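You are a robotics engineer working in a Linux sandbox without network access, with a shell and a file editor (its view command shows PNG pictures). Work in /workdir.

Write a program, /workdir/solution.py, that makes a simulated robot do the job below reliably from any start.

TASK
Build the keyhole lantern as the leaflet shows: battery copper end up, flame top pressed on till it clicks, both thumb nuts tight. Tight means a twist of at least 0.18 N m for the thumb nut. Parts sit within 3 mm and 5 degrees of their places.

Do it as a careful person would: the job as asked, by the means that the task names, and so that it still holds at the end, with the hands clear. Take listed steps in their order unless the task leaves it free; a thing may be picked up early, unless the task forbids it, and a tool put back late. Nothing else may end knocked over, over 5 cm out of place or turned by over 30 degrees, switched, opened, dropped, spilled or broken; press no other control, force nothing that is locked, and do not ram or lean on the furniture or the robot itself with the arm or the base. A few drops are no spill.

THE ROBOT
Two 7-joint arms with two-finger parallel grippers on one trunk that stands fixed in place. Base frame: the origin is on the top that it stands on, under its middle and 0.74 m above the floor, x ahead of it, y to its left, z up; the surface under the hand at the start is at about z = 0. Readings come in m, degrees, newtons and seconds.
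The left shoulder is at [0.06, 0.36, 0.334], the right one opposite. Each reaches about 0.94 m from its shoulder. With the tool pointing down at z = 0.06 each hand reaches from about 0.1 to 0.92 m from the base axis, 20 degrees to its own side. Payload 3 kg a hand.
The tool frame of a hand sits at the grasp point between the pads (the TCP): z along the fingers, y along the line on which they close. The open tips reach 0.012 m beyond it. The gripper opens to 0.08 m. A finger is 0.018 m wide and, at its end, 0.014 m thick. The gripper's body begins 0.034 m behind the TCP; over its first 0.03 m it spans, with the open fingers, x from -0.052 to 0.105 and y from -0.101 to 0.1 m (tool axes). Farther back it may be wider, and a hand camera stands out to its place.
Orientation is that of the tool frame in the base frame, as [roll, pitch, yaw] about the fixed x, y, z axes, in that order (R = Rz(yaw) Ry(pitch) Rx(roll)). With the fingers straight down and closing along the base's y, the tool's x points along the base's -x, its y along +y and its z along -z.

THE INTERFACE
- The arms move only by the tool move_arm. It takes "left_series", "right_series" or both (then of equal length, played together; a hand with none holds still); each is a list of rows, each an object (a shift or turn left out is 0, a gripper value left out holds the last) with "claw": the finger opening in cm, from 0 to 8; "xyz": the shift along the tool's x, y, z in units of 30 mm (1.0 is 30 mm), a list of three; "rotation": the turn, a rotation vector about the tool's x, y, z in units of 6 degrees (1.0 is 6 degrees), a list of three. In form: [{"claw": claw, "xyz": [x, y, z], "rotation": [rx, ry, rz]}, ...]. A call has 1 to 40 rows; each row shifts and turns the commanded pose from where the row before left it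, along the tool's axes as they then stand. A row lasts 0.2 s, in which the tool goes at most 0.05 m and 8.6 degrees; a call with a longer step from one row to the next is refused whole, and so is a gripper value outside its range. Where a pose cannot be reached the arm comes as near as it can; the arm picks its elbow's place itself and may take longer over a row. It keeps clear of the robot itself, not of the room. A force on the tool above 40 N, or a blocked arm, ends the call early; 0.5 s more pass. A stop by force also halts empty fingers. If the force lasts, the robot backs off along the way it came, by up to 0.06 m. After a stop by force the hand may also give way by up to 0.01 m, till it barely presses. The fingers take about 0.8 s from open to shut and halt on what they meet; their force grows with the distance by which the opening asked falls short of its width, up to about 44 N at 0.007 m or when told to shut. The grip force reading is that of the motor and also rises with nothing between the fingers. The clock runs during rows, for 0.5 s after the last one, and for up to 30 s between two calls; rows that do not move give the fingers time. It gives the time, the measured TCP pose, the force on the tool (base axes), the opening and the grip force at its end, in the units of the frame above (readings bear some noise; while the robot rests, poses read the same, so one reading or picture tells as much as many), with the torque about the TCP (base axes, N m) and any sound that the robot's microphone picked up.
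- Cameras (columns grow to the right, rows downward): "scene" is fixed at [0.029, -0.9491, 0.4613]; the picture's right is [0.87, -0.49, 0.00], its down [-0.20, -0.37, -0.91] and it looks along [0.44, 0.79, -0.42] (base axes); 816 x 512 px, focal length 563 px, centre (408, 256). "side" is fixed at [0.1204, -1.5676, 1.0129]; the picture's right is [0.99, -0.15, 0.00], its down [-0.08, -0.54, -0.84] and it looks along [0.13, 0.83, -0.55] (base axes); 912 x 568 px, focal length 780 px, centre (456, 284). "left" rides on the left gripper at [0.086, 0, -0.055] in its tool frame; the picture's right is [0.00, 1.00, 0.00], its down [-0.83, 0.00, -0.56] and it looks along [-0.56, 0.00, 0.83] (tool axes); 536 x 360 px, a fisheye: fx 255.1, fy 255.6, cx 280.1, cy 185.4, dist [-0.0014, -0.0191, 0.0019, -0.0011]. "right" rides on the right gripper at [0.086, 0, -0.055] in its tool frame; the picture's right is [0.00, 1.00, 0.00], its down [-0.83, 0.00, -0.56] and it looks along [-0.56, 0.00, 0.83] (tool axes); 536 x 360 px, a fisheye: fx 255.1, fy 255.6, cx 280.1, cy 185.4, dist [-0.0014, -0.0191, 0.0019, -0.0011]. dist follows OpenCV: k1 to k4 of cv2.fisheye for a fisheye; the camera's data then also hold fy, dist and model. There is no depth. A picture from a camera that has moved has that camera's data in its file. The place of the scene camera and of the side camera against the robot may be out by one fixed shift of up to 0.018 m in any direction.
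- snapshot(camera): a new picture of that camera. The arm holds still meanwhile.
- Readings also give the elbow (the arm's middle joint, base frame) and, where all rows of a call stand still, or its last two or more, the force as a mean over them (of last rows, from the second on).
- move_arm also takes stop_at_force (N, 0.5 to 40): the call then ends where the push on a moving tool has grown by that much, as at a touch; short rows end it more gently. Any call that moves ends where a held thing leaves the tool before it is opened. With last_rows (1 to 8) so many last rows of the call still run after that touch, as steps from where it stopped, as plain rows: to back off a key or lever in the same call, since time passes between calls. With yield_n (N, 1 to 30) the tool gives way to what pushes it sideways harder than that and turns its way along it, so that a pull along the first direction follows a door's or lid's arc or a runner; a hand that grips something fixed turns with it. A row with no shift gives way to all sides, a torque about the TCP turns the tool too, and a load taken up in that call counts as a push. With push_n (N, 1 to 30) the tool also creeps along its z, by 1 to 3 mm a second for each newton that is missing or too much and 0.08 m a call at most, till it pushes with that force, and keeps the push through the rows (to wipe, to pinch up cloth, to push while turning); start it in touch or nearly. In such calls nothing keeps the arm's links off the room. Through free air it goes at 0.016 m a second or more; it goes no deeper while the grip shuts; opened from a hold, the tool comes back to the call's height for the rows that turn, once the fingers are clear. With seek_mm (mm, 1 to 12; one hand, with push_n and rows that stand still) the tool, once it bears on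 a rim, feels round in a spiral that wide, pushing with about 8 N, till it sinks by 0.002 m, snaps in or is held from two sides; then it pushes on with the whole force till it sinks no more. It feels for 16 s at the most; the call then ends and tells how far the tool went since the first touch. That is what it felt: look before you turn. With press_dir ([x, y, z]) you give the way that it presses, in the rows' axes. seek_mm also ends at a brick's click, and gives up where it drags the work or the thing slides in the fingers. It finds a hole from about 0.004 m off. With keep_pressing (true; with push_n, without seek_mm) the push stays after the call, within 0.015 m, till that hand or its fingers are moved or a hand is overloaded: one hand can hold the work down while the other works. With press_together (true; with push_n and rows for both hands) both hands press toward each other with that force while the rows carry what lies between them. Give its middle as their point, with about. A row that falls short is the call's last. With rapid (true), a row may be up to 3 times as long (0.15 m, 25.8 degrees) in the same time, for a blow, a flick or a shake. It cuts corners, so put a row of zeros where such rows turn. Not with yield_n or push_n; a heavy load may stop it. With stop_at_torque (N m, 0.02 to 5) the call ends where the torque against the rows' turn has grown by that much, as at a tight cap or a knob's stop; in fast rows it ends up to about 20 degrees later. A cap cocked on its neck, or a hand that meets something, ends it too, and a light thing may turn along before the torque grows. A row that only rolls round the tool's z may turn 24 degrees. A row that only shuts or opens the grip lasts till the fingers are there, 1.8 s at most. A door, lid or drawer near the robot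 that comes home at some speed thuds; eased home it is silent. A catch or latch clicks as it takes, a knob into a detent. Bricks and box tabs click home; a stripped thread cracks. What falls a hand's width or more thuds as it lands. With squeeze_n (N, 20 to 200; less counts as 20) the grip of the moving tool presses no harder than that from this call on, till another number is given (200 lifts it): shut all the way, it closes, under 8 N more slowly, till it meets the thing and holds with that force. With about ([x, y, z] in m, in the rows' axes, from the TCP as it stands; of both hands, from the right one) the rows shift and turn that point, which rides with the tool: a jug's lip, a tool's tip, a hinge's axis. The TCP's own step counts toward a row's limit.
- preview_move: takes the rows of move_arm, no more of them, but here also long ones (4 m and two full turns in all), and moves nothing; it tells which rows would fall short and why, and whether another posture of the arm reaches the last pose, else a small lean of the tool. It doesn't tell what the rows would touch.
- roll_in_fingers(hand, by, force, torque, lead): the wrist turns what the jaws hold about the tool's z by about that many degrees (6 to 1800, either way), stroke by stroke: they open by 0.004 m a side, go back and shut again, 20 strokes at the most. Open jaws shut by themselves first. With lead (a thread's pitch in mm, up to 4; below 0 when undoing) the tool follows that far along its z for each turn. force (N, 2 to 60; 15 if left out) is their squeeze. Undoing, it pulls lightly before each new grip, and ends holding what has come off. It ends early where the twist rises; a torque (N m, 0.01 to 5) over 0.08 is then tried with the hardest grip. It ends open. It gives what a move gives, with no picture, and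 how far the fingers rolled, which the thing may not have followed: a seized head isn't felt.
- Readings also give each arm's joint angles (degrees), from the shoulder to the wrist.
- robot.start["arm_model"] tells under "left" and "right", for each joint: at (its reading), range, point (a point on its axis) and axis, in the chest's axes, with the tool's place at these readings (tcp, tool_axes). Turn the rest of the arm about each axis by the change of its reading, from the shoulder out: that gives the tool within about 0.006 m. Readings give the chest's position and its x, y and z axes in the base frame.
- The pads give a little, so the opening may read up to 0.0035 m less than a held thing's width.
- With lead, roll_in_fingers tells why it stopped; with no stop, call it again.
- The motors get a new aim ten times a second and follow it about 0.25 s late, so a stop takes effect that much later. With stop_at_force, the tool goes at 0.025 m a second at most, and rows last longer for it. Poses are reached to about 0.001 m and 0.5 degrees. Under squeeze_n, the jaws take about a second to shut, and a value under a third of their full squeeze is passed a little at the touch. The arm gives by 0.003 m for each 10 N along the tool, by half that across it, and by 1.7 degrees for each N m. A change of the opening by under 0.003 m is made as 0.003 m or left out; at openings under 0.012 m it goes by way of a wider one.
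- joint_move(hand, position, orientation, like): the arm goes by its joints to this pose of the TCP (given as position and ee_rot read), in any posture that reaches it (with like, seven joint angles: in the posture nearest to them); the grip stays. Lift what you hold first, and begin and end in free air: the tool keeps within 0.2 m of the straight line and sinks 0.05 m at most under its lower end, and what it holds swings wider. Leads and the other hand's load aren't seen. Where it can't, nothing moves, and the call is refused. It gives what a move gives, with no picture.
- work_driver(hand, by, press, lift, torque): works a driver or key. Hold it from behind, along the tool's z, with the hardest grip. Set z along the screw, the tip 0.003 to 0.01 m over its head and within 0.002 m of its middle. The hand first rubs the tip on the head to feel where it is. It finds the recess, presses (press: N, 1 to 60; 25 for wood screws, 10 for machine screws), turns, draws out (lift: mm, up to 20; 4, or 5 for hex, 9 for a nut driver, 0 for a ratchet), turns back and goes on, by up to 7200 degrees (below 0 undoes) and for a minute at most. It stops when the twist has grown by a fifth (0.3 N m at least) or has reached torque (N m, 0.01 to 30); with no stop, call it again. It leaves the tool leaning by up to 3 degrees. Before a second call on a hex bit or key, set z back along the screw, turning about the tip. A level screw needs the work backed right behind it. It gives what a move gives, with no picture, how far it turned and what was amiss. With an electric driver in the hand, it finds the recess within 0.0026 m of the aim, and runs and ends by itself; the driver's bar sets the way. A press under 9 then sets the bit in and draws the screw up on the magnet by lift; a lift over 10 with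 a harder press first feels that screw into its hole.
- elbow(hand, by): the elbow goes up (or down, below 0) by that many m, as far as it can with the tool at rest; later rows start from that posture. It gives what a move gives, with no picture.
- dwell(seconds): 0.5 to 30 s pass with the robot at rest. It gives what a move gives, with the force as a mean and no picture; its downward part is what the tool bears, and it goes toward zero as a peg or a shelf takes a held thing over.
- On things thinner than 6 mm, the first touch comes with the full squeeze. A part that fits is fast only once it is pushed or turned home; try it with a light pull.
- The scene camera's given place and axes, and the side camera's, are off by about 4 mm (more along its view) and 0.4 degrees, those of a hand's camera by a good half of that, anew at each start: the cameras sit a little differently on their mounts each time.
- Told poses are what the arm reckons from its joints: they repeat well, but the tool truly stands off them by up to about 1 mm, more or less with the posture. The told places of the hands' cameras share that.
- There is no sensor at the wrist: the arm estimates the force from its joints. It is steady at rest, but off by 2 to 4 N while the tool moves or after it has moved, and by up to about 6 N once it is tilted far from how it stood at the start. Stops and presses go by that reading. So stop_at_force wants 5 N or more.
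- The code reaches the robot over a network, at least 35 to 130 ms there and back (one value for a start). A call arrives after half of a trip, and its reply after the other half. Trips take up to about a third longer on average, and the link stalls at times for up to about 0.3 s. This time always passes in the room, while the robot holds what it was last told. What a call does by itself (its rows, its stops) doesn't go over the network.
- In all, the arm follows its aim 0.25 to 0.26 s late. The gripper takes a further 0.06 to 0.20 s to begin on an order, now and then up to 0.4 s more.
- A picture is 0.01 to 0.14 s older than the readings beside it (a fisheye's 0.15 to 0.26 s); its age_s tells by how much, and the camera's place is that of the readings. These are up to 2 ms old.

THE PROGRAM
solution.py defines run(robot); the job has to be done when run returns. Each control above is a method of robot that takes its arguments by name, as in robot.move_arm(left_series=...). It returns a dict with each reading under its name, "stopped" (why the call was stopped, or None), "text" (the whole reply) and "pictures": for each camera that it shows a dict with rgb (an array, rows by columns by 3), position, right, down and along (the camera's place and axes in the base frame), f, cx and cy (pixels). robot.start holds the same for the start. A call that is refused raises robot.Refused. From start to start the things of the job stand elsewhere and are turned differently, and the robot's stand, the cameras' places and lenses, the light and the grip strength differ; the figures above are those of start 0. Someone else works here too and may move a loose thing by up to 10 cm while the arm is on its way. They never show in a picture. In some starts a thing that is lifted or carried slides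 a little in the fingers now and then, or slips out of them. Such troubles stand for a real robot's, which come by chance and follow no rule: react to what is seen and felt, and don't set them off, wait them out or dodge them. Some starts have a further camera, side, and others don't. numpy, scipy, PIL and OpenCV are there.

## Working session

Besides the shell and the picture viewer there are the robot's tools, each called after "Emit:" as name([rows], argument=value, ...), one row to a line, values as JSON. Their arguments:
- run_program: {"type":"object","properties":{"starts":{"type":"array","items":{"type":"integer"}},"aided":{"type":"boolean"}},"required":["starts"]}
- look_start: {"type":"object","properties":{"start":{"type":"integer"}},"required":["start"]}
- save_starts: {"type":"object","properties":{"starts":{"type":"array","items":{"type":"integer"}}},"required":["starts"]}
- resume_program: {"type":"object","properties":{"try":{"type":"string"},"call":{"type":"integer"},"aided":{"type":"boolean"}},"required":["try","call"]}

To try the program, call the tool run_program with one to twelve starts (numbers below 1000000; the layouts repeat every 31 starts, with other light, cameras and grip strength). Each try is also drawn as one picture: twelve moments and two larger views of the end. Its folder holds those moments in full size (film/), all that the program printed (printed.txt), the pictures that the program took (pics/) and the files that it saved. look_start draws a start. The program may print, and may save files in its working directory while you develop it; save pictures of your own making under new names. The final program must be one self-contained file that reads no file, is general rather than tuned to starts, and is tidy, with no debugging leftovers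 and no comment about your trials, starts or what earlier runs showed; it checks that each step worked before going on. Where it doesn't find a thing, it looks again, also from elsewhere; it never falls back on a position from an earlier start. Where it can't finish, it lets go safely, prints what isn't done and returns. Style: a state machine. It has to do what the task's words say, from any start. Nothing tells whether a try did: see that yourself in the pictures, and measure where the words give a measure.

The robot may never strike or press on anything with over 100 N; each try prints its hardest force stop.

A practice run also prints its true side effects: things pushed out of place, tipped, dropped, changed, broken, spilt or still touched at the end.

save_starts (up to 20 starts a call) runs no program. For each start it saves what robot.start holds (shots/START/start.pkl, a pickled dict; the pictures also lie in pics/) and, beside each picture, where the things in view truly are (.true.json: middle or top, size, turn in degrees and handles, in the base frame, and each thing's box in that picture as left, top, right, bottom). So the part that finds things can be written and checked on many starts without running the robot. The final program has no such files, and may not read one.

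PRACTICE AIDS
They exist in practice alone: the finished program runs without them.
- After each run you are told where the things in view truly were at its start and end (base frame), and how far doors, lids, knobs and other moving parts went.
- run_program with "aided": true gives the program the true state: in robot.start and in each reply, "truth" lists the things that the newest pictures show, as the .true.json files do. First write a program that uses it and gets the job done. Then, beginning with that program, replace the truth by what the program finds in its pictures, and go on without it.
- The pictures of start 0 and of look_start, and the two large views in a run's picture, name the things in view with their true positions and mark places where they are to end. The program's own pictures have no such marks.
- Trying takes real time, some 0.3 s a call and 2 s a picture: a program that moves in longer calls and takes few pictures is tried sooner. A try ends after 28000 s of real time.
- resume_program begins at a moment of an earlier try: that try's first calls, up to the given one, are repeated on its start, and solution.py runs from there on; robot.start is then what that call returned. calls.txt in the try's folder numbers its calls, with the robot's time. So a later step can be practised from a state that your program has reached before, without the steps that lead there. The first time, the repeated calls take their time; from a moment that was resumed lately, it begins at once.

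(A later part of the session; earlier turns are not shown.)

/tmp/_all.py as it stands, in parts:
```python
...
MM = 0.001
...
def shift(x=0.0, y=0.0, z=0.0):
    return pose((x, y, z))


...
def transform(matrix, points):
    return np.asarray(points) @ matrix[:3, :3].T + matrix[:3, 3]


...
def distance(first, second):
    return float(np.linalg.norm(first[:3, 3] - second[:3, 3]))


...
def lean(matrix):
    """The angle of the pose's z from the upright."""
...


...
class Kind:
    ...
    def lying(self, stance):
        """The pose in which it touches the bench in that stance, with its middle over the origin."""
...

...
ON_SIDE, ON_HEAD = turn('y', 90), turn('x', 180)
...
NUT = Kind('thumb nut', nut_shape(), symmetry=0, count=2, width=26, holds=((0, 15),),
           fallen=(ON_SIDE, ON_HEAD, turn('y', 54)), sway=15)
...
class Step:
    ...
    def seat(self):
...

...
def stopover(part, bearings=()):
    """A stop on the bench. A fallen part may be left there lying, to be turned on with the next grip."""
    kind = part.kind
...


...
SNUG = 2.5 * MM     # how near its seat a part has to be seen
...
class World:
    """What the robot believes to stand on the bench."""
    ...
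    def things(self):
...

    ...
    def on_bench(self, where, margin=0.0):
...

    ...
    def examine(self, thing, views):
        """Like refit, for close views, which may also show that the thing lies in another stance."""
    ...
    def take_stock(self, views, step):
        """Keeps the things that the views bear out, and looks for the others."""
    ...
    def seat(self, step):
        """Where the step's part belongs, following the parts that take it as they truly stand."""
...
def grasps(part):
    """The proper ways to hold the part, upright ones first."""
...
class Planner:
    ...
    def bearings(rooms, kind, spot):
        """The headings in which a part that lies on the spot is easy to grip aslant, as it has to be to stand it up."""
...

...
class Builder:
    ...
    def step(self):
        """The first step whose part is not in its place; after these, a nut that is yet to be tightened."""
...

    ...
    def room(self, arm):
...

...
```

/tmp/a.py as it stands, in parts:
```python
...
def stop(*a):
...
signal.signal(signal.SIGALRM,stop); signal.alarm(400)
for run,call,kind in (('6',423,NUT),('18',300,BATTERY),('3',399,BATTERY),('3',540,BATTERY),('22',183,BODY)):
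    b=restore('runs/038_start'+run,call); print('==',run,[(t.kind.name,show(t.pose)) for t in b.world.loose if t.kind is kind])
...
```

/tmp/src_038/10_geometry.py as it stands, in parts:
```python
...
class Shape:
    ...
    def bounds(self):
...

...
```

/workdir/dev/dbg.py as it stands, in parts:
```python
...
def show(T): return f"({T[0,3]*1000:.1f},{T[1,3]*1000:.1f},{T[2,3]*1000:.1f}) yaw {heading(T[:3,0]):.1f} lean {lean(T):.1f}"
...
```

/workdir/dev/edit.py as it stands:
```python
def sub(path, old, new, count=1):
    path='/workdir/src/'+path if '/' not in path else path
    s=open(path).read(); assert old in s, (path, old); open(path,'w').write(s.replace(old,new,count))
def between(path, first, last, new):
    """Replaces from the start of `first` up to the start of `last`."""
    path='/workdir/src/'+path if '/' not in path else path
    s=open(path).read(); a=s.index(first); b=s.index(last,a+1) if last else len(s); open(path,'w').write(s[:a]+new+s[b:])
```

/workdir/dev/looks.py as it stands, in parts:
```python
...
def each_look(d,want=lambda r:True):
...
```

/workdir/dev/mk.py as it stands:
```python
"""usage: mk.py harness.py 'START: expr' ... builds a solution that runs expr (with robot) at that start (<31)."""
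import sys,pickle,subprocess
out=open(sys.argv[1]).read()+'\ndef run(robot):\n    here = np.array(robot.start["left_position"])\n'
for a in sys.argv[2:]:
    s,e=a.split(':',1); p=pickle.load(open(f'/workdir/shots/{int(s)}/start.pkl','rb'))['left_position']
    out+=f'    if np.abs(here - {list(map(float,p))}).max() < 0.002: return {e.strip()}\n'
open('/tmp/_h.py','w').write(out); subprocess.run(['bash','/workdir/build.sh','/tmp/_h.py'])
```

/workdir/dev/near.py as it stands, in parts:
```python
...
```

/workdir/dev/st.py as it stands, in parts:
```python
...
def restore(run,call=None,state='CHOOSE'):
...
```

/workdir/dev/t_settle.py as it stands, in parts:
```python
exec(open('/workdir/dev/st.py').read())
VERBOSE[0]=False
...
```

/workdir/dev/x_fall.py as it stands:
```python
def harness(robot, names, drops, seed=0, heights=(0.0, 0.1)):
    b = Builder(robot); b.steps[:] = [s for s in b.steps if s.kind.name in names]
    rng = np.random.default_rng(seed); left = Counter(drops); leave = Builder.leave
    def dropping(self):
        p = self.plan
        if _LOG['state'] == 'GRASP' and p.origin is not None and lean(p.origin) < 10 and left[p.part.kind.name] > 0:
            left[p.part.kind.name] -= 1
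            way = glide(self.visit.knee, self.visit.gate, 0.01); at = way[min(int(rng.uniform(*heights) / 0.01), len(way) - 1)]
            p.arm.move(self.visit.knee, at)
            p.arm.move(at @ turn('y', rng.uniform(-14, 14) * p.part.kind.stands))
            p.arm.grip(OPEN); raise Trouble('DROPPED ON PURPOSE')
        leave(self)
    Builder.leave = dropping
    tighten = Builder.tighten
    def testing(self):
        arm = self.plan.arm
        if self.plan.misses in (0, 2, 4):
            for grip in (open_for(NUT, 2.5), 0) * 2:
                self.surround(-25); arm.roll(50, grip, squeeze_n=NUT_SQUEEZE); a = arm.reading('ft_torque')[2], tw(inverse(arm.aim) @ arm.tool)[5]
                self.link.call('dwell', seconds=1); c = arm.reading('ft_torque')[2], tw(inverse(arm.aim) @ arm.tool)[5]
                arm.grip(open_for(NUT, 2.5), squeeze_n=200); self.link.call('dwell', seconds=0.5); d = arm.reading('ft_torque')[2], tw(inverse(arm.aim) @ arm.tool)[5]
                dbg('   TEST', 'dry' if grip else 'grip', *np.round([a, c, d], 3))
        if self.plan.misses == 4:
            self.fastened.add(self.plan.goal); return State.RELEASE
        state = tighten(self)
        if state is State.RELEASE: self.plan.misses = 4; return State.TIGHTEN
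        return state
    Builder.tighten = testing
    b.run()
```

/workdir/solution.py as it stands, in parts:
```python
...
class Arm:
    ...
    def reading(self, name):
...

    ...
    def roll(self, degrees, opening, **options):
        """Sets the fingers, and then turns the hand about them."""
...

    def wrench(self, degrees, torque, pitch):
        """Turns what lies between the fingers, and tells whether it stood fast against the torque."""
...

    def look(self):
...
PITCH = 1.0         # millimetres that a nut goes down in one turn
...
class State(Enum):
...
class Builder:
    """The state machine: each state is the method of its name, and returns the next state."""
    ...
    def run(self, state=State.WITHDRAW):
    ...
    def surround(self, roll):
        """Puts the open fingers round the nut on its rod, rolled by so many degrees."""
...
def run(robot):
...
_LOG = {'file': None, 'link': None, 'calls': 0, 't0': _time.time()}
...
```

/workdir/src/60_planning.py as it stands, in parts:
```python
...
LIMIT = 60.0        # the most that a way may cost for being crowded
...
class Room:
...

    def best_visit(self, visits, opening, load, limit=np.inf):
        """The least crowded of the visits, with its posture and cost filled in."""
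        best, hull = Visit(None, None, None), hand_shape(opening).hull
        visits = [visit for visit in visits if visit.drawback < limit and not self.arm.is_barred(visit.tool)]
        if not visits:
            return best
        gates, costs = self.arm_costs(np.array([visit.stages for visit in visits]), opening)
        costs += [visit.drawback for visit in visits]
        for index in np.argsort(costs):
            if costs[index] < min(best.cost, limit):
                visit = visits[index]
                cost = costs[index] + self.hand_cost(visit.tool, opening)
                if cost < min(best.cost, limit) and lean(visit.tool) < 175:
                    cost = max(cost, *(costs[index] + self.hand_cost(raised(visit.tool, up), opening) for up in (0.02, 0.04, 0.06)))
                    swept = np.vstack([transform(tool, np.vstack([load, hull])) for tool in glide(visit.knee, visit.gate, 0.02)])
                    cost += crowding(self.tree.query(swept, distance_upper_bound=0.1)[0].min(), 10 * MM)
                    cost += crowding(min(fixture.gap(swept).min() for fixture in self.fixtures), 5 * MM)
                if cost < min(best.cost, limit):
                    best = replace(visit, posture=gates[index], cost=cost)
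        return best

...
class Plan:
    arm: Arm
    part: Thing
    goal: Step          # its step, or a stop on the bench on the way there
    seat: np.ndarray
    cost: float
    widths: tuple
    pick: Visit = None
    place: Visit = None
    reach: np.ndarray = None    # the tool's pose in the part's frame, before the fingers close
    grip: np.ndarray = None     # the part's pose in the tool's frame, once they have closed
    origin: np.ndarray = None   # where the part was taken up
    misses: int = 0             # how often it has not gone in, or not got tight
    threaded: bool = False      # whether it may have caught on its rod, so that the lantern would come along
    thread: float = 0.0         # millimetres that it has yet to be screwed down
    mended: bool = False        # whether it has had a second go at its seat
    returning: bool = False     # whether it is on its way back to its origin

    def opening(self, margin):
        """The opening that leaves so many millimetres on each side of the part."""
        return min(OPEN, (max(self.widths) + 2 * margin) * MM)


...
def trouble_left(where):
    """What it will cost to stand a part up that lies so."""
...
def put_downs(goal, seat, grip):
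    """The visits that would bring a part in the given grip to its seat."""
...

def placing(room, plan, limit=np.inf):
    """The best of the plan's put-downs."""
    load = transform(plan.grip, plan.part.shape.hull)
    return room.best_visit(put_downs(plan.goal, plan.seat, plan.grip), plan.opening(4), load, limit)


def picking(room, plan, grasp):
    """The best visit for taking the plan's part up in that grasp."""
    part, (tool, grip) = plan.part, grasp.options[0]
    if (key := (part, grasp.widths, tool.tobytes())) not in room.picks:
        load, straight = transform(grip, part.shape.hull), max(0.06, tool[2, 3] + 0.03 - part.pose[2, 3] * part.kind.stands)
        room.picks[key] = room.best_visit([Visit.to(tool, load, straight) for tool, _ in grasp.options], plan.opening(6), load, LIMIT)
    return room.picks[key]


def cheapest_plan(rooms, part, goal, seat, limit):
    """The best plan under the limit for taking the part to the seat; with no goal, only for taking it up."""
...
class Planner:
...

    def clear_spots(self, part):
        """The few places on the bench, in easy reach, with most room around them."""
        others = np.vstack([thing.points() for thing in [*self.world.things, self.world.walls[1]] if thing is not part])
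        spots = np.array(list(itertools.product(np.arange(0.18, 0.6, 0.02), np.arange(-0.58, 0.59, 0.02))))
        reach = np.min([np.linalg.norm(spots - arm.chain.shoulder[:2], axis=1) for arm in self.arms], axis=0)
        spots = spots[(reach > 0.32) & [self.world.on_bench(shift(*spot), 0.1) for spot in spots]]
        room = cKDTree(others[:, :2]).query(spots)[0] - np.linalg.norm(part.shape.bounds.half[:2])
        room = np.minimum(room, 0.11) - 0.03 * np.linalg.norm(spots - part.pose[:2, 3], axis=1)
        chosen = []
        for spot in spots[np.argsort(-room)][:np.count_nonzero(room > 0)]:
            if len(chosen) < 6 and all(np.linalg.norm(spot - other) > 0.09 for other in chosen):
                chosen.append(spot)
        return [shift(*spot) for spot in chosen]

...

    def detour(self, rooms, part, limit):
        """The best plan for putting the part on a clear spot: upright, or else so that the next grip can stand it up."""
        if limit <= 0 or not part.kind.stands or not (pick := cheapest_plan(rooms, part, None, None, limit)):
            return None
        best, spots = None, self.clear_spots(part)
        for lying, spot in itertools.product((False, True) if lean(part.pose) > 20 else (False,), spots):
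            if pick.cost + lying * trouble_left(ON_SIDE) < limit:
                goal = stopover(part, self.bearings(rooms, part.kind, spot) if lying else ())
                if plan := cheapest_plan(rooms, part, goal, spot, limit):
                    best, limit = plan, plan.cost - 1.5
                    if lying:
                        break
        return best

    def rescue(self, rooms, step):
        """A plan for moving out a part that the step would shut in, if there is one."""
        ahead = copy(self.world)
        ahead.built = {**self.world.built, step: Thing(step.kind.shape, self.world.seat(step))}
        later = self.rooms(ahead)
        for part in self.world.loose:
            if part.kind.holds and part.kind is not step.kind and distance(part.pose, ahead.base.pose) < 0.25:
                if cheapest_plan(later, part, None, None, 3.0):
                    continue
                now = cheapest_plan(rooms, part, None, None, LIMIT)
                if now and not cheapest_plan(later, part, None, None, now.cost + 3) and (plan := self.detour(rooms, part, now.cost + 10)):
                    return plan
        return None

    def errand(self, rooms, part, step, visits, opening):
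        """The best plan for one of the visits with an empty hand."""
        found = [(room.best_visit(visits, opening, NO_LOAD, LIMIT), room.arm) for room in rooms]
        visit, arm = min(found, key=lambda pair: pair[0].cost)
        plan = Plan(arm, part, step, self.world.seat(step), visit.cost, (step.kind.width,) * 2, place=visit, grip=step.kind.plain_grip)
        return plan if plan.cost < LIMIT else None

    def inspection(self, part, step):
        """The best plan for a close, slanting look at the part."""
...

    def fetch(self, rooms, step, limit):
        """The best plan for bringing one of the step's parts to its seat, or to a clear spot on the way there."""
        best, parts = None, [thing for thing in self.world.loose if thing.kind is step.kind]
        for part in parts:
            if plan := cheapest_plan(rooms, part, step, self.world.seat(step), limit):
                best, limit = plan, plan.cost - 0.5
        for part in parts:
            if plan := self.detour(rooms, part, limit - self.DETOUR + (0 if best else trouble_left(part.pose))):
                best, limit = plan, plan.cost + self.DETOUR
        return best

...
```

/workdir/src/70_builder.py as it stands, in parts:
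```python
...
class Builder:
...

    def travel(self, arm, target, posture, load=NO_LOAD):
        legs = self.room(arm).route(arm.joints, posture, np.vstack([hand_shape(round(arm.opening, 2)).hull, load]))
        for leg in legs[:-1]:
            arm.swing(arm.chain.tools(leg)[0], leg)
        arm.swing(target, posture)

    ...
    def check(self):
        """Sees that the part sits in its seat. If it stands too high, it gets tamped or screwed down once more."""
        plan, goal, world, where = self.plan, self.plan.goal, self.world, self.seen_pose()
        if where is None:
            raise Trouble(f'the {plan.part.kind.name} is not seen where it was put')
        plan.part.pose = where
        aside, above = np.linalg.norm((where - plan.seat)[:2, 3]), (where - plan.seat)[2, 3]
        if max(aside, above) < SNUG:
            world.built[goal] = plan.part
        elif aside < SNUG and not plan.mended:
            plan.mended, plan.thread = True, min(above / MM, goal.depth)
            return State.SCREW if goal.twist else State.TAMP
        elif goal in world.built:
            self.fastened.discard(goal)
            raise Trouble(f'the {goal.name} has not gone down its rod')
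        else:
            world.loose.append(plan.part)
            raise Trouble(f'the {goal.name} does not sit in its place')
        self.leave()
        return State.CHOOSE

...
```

```bash
cd /workdir && cat > /tmp/ed.py <<'E'
exec(open('/workdir/dev/edit.py').read())
P='60_planning.py'
sub(P,'''    def clear_spots(self, part):
        """The few places on the bench, in easy reach, with most room around them."""''','''    def clear_spots(self, part, shunned):
        """The few places on the bench with most room around them, in easy reach and far from the shunned things."""''')
sub(P,'''        spots = spots[(reach > 0.32) & [self.world.on_bench(shift(*spot), 0.1) for spot in spots]]
''','''        spots = spots[(reach > 0.32) & [self.world.on_bench(shift(*spot), 0.1) for spot in spots]]
        spots = spots[[all(distance(shift(*spot), thing.pose) > self.NEAR for thing in shunned) for spot in spots]]
''')
sub(P,'''on its way

    def __init__''','''on its way
    NEAR = 0.25         # how near things have to be to get in each other's way

    def __init__''')
sub(P,'def detour(self, rooms, part, limit):','def detour(self, rooms, part, limit, shunned=()):')
sub(P,'self.clear_spots(part)','self.clear_spots(part, shunned)')
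sub(P,'ahead.base.pose) < 0.25:','ahead.base.pose) < self.NEAR:')
sub(P,'''                if now and not cheapest_plan(later, part, None, None, now.cost + 3) and (plan := self.detour(rooms, part, now.cost + 10)):
                    return plan
''','''                if now and not cheapest_plan(later, part, None, None, now.cost + 3):
                    if plan := self.detour(rooms, part, now.cost + 10, [ahead.base]):
                        return plan
''')
between(P,'    def fetch',None,'''    def fetch(self, rooms, step, parts, limit):
        """The best plan for bringing one of the parts to the step's seat, or to a clear spot on the way there."""
        best = None
        for part in parts:
            if plan := cheapest_plan(rooms, part, step, self.world.seat(step), limit):
                best, limit = plan, plan.cost - 0.5
        for part in parts:
            if plan := self.detour(rooms, part, limit - self.DETOUR):
                best = replace(plan, cost=plan.cost + self.DETOUR)
                limit = best.cost
        return best

    def make_way(self, rooms, step, parts, limit):
        """A plan for moving out a thing without which one of the parts could be had under the limit, if there is one."""
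        def remoteness(thing):
            return min((distance(thing.pose, part.pose) for part in parts), default=np.inf)

        cleared = copy(self.world)
        for other in sorted(self.world.loose, key=remoteness):
            if other.kind.holds and other.kind.stands and 0 < remoteness(other) < self.NEAR:
                cleared.loose = [thing for thing in cleared.loose if thing is not other]
                if self.fetch(self.rooms(cleared), step, parts, limit) and (plan := self.detour(rooms, other, limit, parts)):
                    return plan
        return None

    def next_plan(self, step):
        rooms = self.rooms(self.world)
        if step in self.world.built:
            visits = put_downs(step, self.world.seat(step), step.kind.plain_grip)
            return self.errand(rooms, self.world.built[step], step, visits, (step.kind.width + 8) * MM)
        if plan := self.rescue(rooms, step):
            return plan
        parts = [thing for thing in self.world.loose if thing.kind is step.kind]
        allowance = min((trouble_left(part.pose) for part in parts), default=0.0)
        plan = self.fetch(rooms, step, parts, LIMIT + allowance)
        cost = plan.cost if plan else LIMIT + allowance
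        if cost > 2 * (self.DETOUR + allowance):
            plan = self.make_way(rooms, step, parts, cost - self.DETOUR / 2) or plan
        return plan
''')
sub(P,'plan.opening(4), load, limit)','plan.opening(4), load, min(limit, LIMIT))')
sub(P,'def placing(room, plan, limit=np.inf):','def placing(room, plan, limit=LIMIT):')
sub(P,'def best_visit(self, visits, opening, load, limit=np.inf):','def best_visit(self, visits, opening, load, limit=LIMIT):')
sub(P,'plan.opening(6), load, LIMIT)','plan.opening(6), load)')
sub(P,'NO_LOAD, LIMIT)','NO_LOAD)')
E
python3 /tmp/ed.py;  python3 -u /tmp/a.py 2>&1 | cut -c1-170
```

```text
== 6 [('thumb nut', '(244.4,-361.8,17.3) yaw -0.0 lean 180.0')]
15 s thumb nut right (244.4,-361.8,17.4) yaw 112.5 lean 135.0 (26, 26) 45.2 -> (439.5,-218.0,19.1) yaw 105.0 lean 150.0 165
16 s thumb nut left (440.0,-220.0,16.5) yaw -142.5 lean 142.5 (26, 26) 43.3 -> (581.5,498.5,19.2) yaw -45.0 lean 157.5 165
17 s thumb nut left (580.0,500.0,16.3) yaw -37.5 lean 135.0 (26, 26) 40.7 -> (581.7,498.7,19.1) yaw -37.5 lean 150.0 165
14 s thumb nut left (580.0,500.0,16.3) yaw -30.0 lean 135.0 (26, 26) 40.8 -> (581.5,498.5,19.1) yaw -45.0 lean 150.0 165
== 18 [('battery', '(282.4,-211.7,7.1) yaw 22.7 lean 90.0')]
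9 s battery right (307.0,-205.0,15.5) yaw -65.7 lean 165.0 (12, 50) 45.1 -> (340.5,-544.0,15.4) yaw -82.5 lean 165.0 90
4 s battery right (360.6,-537.3,16.3) yaw -172.5 lean 135.0 (14, 14) 14.5 -> (316.4,-568.6,46.0) yaw -112.5 lean 135.0 0
6 s battery right (320.0,-560.0,47.1) yaw 132.6 lean 172.5 (14, 14) 2.2 -> (271.7,-75.7,79.1) yaw -111.1 lean 172.5 0
== 3 [('battery', '(236.0,-228.7,6.6) yaw 57.7 lean 90.0')]
12 s battery left (224.6,-246.5,15.0) yaw 57.5 lean 165.0 (12, 14) 41.2 -> (197.6,-36.8,15.4) yaw 127.5 lean 165.0 90
12 s battery left (212.7,-56.5,16.3) yaw 127.5 lean 135.0 (14, 14) 16.9 -> (551.0,-262.4,46.0) yaw -165.0 lean 135.0 0
9 s battery right (560.0,-260.0,46.0) yaw -156.2 lean 180.0 (14, 14) 2.4 -> (340.5,135.4,78.0) yaw -66.1 lean 180.0 0
== 3 [('battery', '(557.5,-286.5,6.3) yaw -104.6 lean 90.0')]
12 s battery left (559.9,-261.1,12.8) yaw 165.5 lean 180.0 (12, 50) 40.6 -> (377.6,583.2,13.5) yaw 127.5 lean 180.0 90
6 s battery left (396.5,592.7,16.3) yaw -142.5 lean 135.0 (14, 14) 14.4 -> (374.3,587.4,46.0) yaw 127.5 lean 135.0 0
7 s battery left (380.0,580.0,46.0) yaw 134.2 lean 180.0 (14, 14) 1.7 -> (340.5,135.4,78.0) yaw 113.9 lean 180.0 0
== 22 [('candle body', '(93.9,-242.4,41.6) yaw 0.0 lean 180.0')]
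18 s candle body right (93.9,-242.4,23.0) yaw -105.0 lean 127.5 (36, 36) 42.1 -> (539.7,-302.2,20.9) yaw -97.5 lean 150.0 98
16 s candle body right (541.5,-288.9,20.8) yaw -97.5 lean 135.0 (36, 36) 15.4 -> (539.8,-301.4,34.4) yaw -97.5 lean 142.5 8
9 s candle body right (540.0,-300.0,32.0) yaw 180.0 lean 180.0 (36, 36) 0.9 -> (309.1,217.6,54.0) yaw -52.8 lean 180.0 0
```

```bash
cd /workdir && cat > /tmp/b.py <<'E'
exec(open('/workdir/dev/st.py').read())
b=restore('runs/038_start6',423); p=next(t for t in b.world.loose if t.kind is NUT); p.pose=shift(.44,-.22)@NUT.lying(ON_HEAD)
rooms=b.planner.rooms(b.world)
for spot in b.planner.clear_spots(p,()):
    be=b.planner.bearings(rooms,NUT,spot); goal=stopover(p,be); print(show(spot),be)
    for g in grasps(p):
        tool,grip=g.options[0]
        vs=[v for v in put_downs(goal,spot,grip) if v.drawback<23]
        if vs:
            r=[room.best_visit(vs,0.034,transform(grip,NUT.shape.hull),1e9) for room in rooms]
            print('   ',round(lean(tool)),round(g.cost,1),len(vs),[(round(v.cost,1),show(v.tool)) for v in r if v.tool is not None])
E
python3 /tmp/b.py | head -16 | cut -c1-200
```

```text
(580.0,500.0,0.0) yaw 0.0 lean 0.0 [90.0, 112.5, 135.0, 157.5]
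    120 9.0 84 [(np.float64(29.7), '(582.6,493.6,18.9) yaw 112.5 lean 165.0')]
    120 9.0 84 [(np.float64(93.2), '(582.6,493.6,16.3) yaw -67.5 lean 165.0')]
    128 6.9 72 [(np.float64(4000019.5), '(579.0,492.3,14.2) yaw 82.5 lean 142.5')]
    128 6.9 72 [(np.float64(4000041.4), '(579.0,492.5,16.4) yaw -97.5 lean 157.5')]
    135 5.1 60 [(np.float64(4000020.2), '(578.9,491.9,14.8) yaw 82.5 lean 142.5')]
    135 5.1 60 [(np.float64(4250022.6), '(587.6,498.0,16.5) yaw -15.0 lean 150.0')]
    142 6.9 48 [(np.float64(4000021.0), '(578.9,492.0,16.6) yaw 82.5 lean 142.5')]
    142 6.9 48 [(np.float64(4500022.2), '(587.8,497.9,16.6) yaw -15.0 lean 142.5')]
    150 9.0 36 [(np.float64(4000021.8), '(581.0,492.1,16.6) yaw 97.5 lean 135.0')]
    150 9.0 36 [(np.float64(4500032.3), '(587.7,497.9,16.6) yaw -15.0 lean 135.0')]
    158 11.4 24 [(np.float64(4000026.0), '(581.0,492.5,16.5) yaw 97.5 lean 127.5')]
    158 11.4 24 []
    165 14.1 12 [(np.float64(4250049.5), '(579.1,493.0,16.3) yaw 82.5 lean 120.0')]
    165 14.1 12 []
(460.0,520.0,0.0) yaw 0.0 lean 0.0 [67.5, 90.0, 112.5, 135.0, 157.5]Exception ignored on flushing sys.stdout:
BrokenPipeError: [Errno 32] Broken pipe
```

```bash
cd /workdir && cat > /tmp/ed.py <<'E'
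exec(open('/workdir/dev/edit.py').read())
sub('60_planning.py','''                    if lying:
                        break
''','')
E
python3 /tmp/ed.py; sed -i "s/,('18',300,BATTERY),('3',399,BATTERY),('3',540,BATTERY),('22',183,BODY))/,)/" /tmp/a.py; python3 -u /tmp/a.py 2>&1 | cut -c1-170
cat > /tmp/b.py <<'E'
exec(open('/workdir/dev/st.py').read())
import time
dbg=lambda *a: a[0]=='search' and 'nut' in a[1] and print(*a)
b=restore('runs/038_start23',414,'SURVEY')
views=[r['view'] for r in each_look('runs/038_start23',lambda r:414<r['call']<=450)]
t=time.time(); b.world.take_stock(views,b.step); print(round(time.time()-t),{k.name:[show(t.pose) for t in v] for k,v in b.world.hunches.items()})
step=b.steps[-1]
for h in b.world.hunches[NUT]:
    t=time.time(); p=b.planner.inspection(h,step); print(round(time.time()-t),p and (p.arm.side,show(p.place.tool),round(p.cost,1)))
for r in each_look('runs/038_start6',lambda r:r['call'] in (161,168,175,213,257,279)):
    w=World(); w.bench,w.base,*w.loose=r['scene'].values(); th=r['thing']
    if r['call']<200: th.pose=shift(.2297,-.2004,.0166)@ON_HEAD
    t=time.time(); print(r['call'],round(w.examine(th,[r['view']]),2),show(th.pose),round(time.time()-t))
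E
python3 -u /tmp/b.py 2>&1 | cut -c1-400
```

```text
== 6 [('thumb nut', '(244.4,-361.8,17.3) yaw -0.0 lean 180.0')]
15 s thumb nut right (244.4,-361.8,17.4) yaw 112.5 lean 135.0 (26, 26) 39.0 -> (579.0,-527.9,16.5) yaw -97.5 lean 150.0 105
18 s thumb nut right (580.9,-513.2,16.3) yaw -97.5 lean 135.0 (26, 26) 17.0 -> (578.3,-520.2,17.4) yaw -172.5 lean 150.0 15
9 s thumb nut 2 right (580.0,-520.0,15.0) yaw 180.0 lean 180.0 (26, 26) 4.4 -> (312.8,82.0,190.0) yaw -89.5 lean 180.0 0
search thumb nut 0.4 None
search thumb nut 0.4 None
search thumb nut 0.4 None
search thumb nut 0.4 None
26 {'thumb nut': ['(384.7,-74.4,34.2) yaw 178.3 lean 90.0', '(358.5,-120.5,0.0) yaw 0.0 lean 0.0', '(581.9,22.8,0.0) yaw 0.0 lean 0.0', '(445.2,-68.4,12.7) yaw -24.5 lean 90.0']}
Traceback (most recent call last):
  File "/tmp/b.py", line 9, in <module>
    t=time.time(); p=b.planner.inspection(h,step); print(round(time.time()-t),p and (p.arm.side,show(p.place.tool),round(p.cost,1)))
                     ~~~~~~~~~~~~~~~~~~~~^^^^^^^^
  File "/tmp/_all.py", line 1748, in inspection
    tool = shift(*place) @ hand_down(yaw, pitch) @ shift(z=-height - part.shape.crown / 2)
                                                                     ^^^^^^^^^^^^^^^^
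  File "/tmp/_all.py", line 236, in crown
    return heights[self.gap(np.outer(heights, UP)) <= 0].max()
           ~~~~~~~~~~~~~~~~~~~~~~~~~~~~~~~~~~~~~~~~~~~~~~~~~^^
ValueError: zero-size array to reduction operation maximum which has no identity
```

```bash
cd /workdir && sed -n 230,237p src/10_geometry.py && cat > /tmp/ed.py <<'E'
exec(open('/workdir/dev/edit.py').read())
sub('10_geometry.py','<= 0].max()','<= 0].max(initial=0.0)')
sub('60_planning.py','part.shape.crown / 2','part.shape.bounds.half[2]')
sub('70_builder.py','elif aside < SNUG and not plan.mended:','elif aside < SNUG and not plan.mended and (goal.twist or plan.part.shape.crown):')
E
python3 /tmp/ed.py; python3 -u /tmp/b.py 2>&1 | tail -n +6 | cut -c1-400
```

```text
        return Solid((low + high) / 2, (high - low) / 2)

    @cached_property
    def crown(self):
        """The height of its top in the middle."""
        heights = np.arange(0, 0.2, 0.1 * MM)
        return heights[self.gap(np.outer(heights, UP)) <= 0].max()

1 ('right', '(409.9,-104.4,93.2) yaw -60.0 lean 150.0', np.float64(3.8))
0 ('right', '(375.6,-150.0,67.2) yaw -60.0 lean 150.0', np.float64(3.8))
1 ('right', '(548.8,22.8,132.0) yaw 180.0 lean 165.0', np.float64(7.5))
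1 ('left', '(437.8,-65.0,80.8) yaw 20.0 lean 180.0', np.float64(3.8))
161 0.56 (230.5,-199.4,16.6) yaw 0.0 lean 180.0 1
168 0.63 (230.2,-200.3,16.5) yaw 0.0 lean 180.0 1
175 0.55 (230.6,-199.5,16.6) yaw 0.0 lean 180.0 1
213 0.4 (342.6,535.2,6.2) yaw 151.8 lean 54.0 1
257 0.57 (330.4,551.6,12.8) yaw 102.9 lean 90.0 1
279 0.58 (338.9,545.8,6.1) yaw -70.9 lean 54.0 1
```

```bash
cd /workdir && python3 - <<'E'
s=open('dev/x_fall.py').read()
s=s[:s.index('    tighten = Builder.tighten')]+'''    b.run()

def tightness(robot):
    global NUT_SQUEEZE
    NUT_SQUEEZE = 20
    b = Builder(robot); b.steps[:] = [s for s in b.steps if s.kind is NUT]
    def nut(self):
        self.plan.arm.look(); T = _LOG['truth']; T = T['things'] if isinstance(T, dict) and 'things' in T else T
        return min((t for t in T if 'nut' in t['name']), key=lambda t: np.linalg.norm(np.array(t['centre']) - self.plan.arm.tool[:3, 3]), default=None)
    def testing(self):
        plan, arm = self.plan, self.plan.arm
        dbg('   TEST', nut(self))
        for squeeze in (20, 20, 24, 24, 28, 28, 34, 34, 200, 200):
            self.surround(-25); arm.roll(50, 0, squeeze_n=squeeze); f = arm.reading('finger_force')
            arm.roll(-50, plan.opening(2.5), squeeze_n=200); t = nut(self)
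            dbg('   TEST squeeze', squeeze, f, t and (t['yaw'], t['foot_top_z']))
        for torque in (0.14, 0.18, 0.22, 0.26, 0.3, 0.36):
            self.surround(-25); ok = arm.wrench(50, 32, torque, PITCH); t = nut(self)
            dbg('   TEST wrench', torque, ok, t and (t['yaw'], t['foot_top_z']))
        self.fastened.add(plan.goal); return State.RELEASE
    Builder.tighten = testing
    b.run()
'''
open('dev/x_fall.py','w').write(s)
E
N="['thumb nut']"; C="['dish','candle body','battery']"
python3 dev/mk.py dev/x_fall.py "6: tightness(robot)" "0: tightness(robot)" "2: tightness(robot)" \
 "14: harness(robot,$N,{'thumb nut':3},1,(0,0.05))" "16: harness(robot,$N,{'thumb nut':3},2,(0,0.05))" "24: harness(robot,$N,{'thumb nut':3},3,(0,0.08))" "25: harness(robot,$N,{'thumb nut':3},4,(0,0.08))" \
 "26: harness(robot,$C,{'battery':2},5,(0,0.05))" "27: harness(robot,$C,{'battery':2},6,(0,0.05))" "18: harness(robot,$C,{'battery':2},7,(0,0.05))" \
 "28: harness(robot,['post'],{'post':4},8,(0,0.05))" "29: harness(robot,['dish','candle body','battery','flame top','amber tube'],{'flame top':3,'amber tube':2},9,(0,0.08))" && wc -l solution.py
```

```text
2441 solution.py
```

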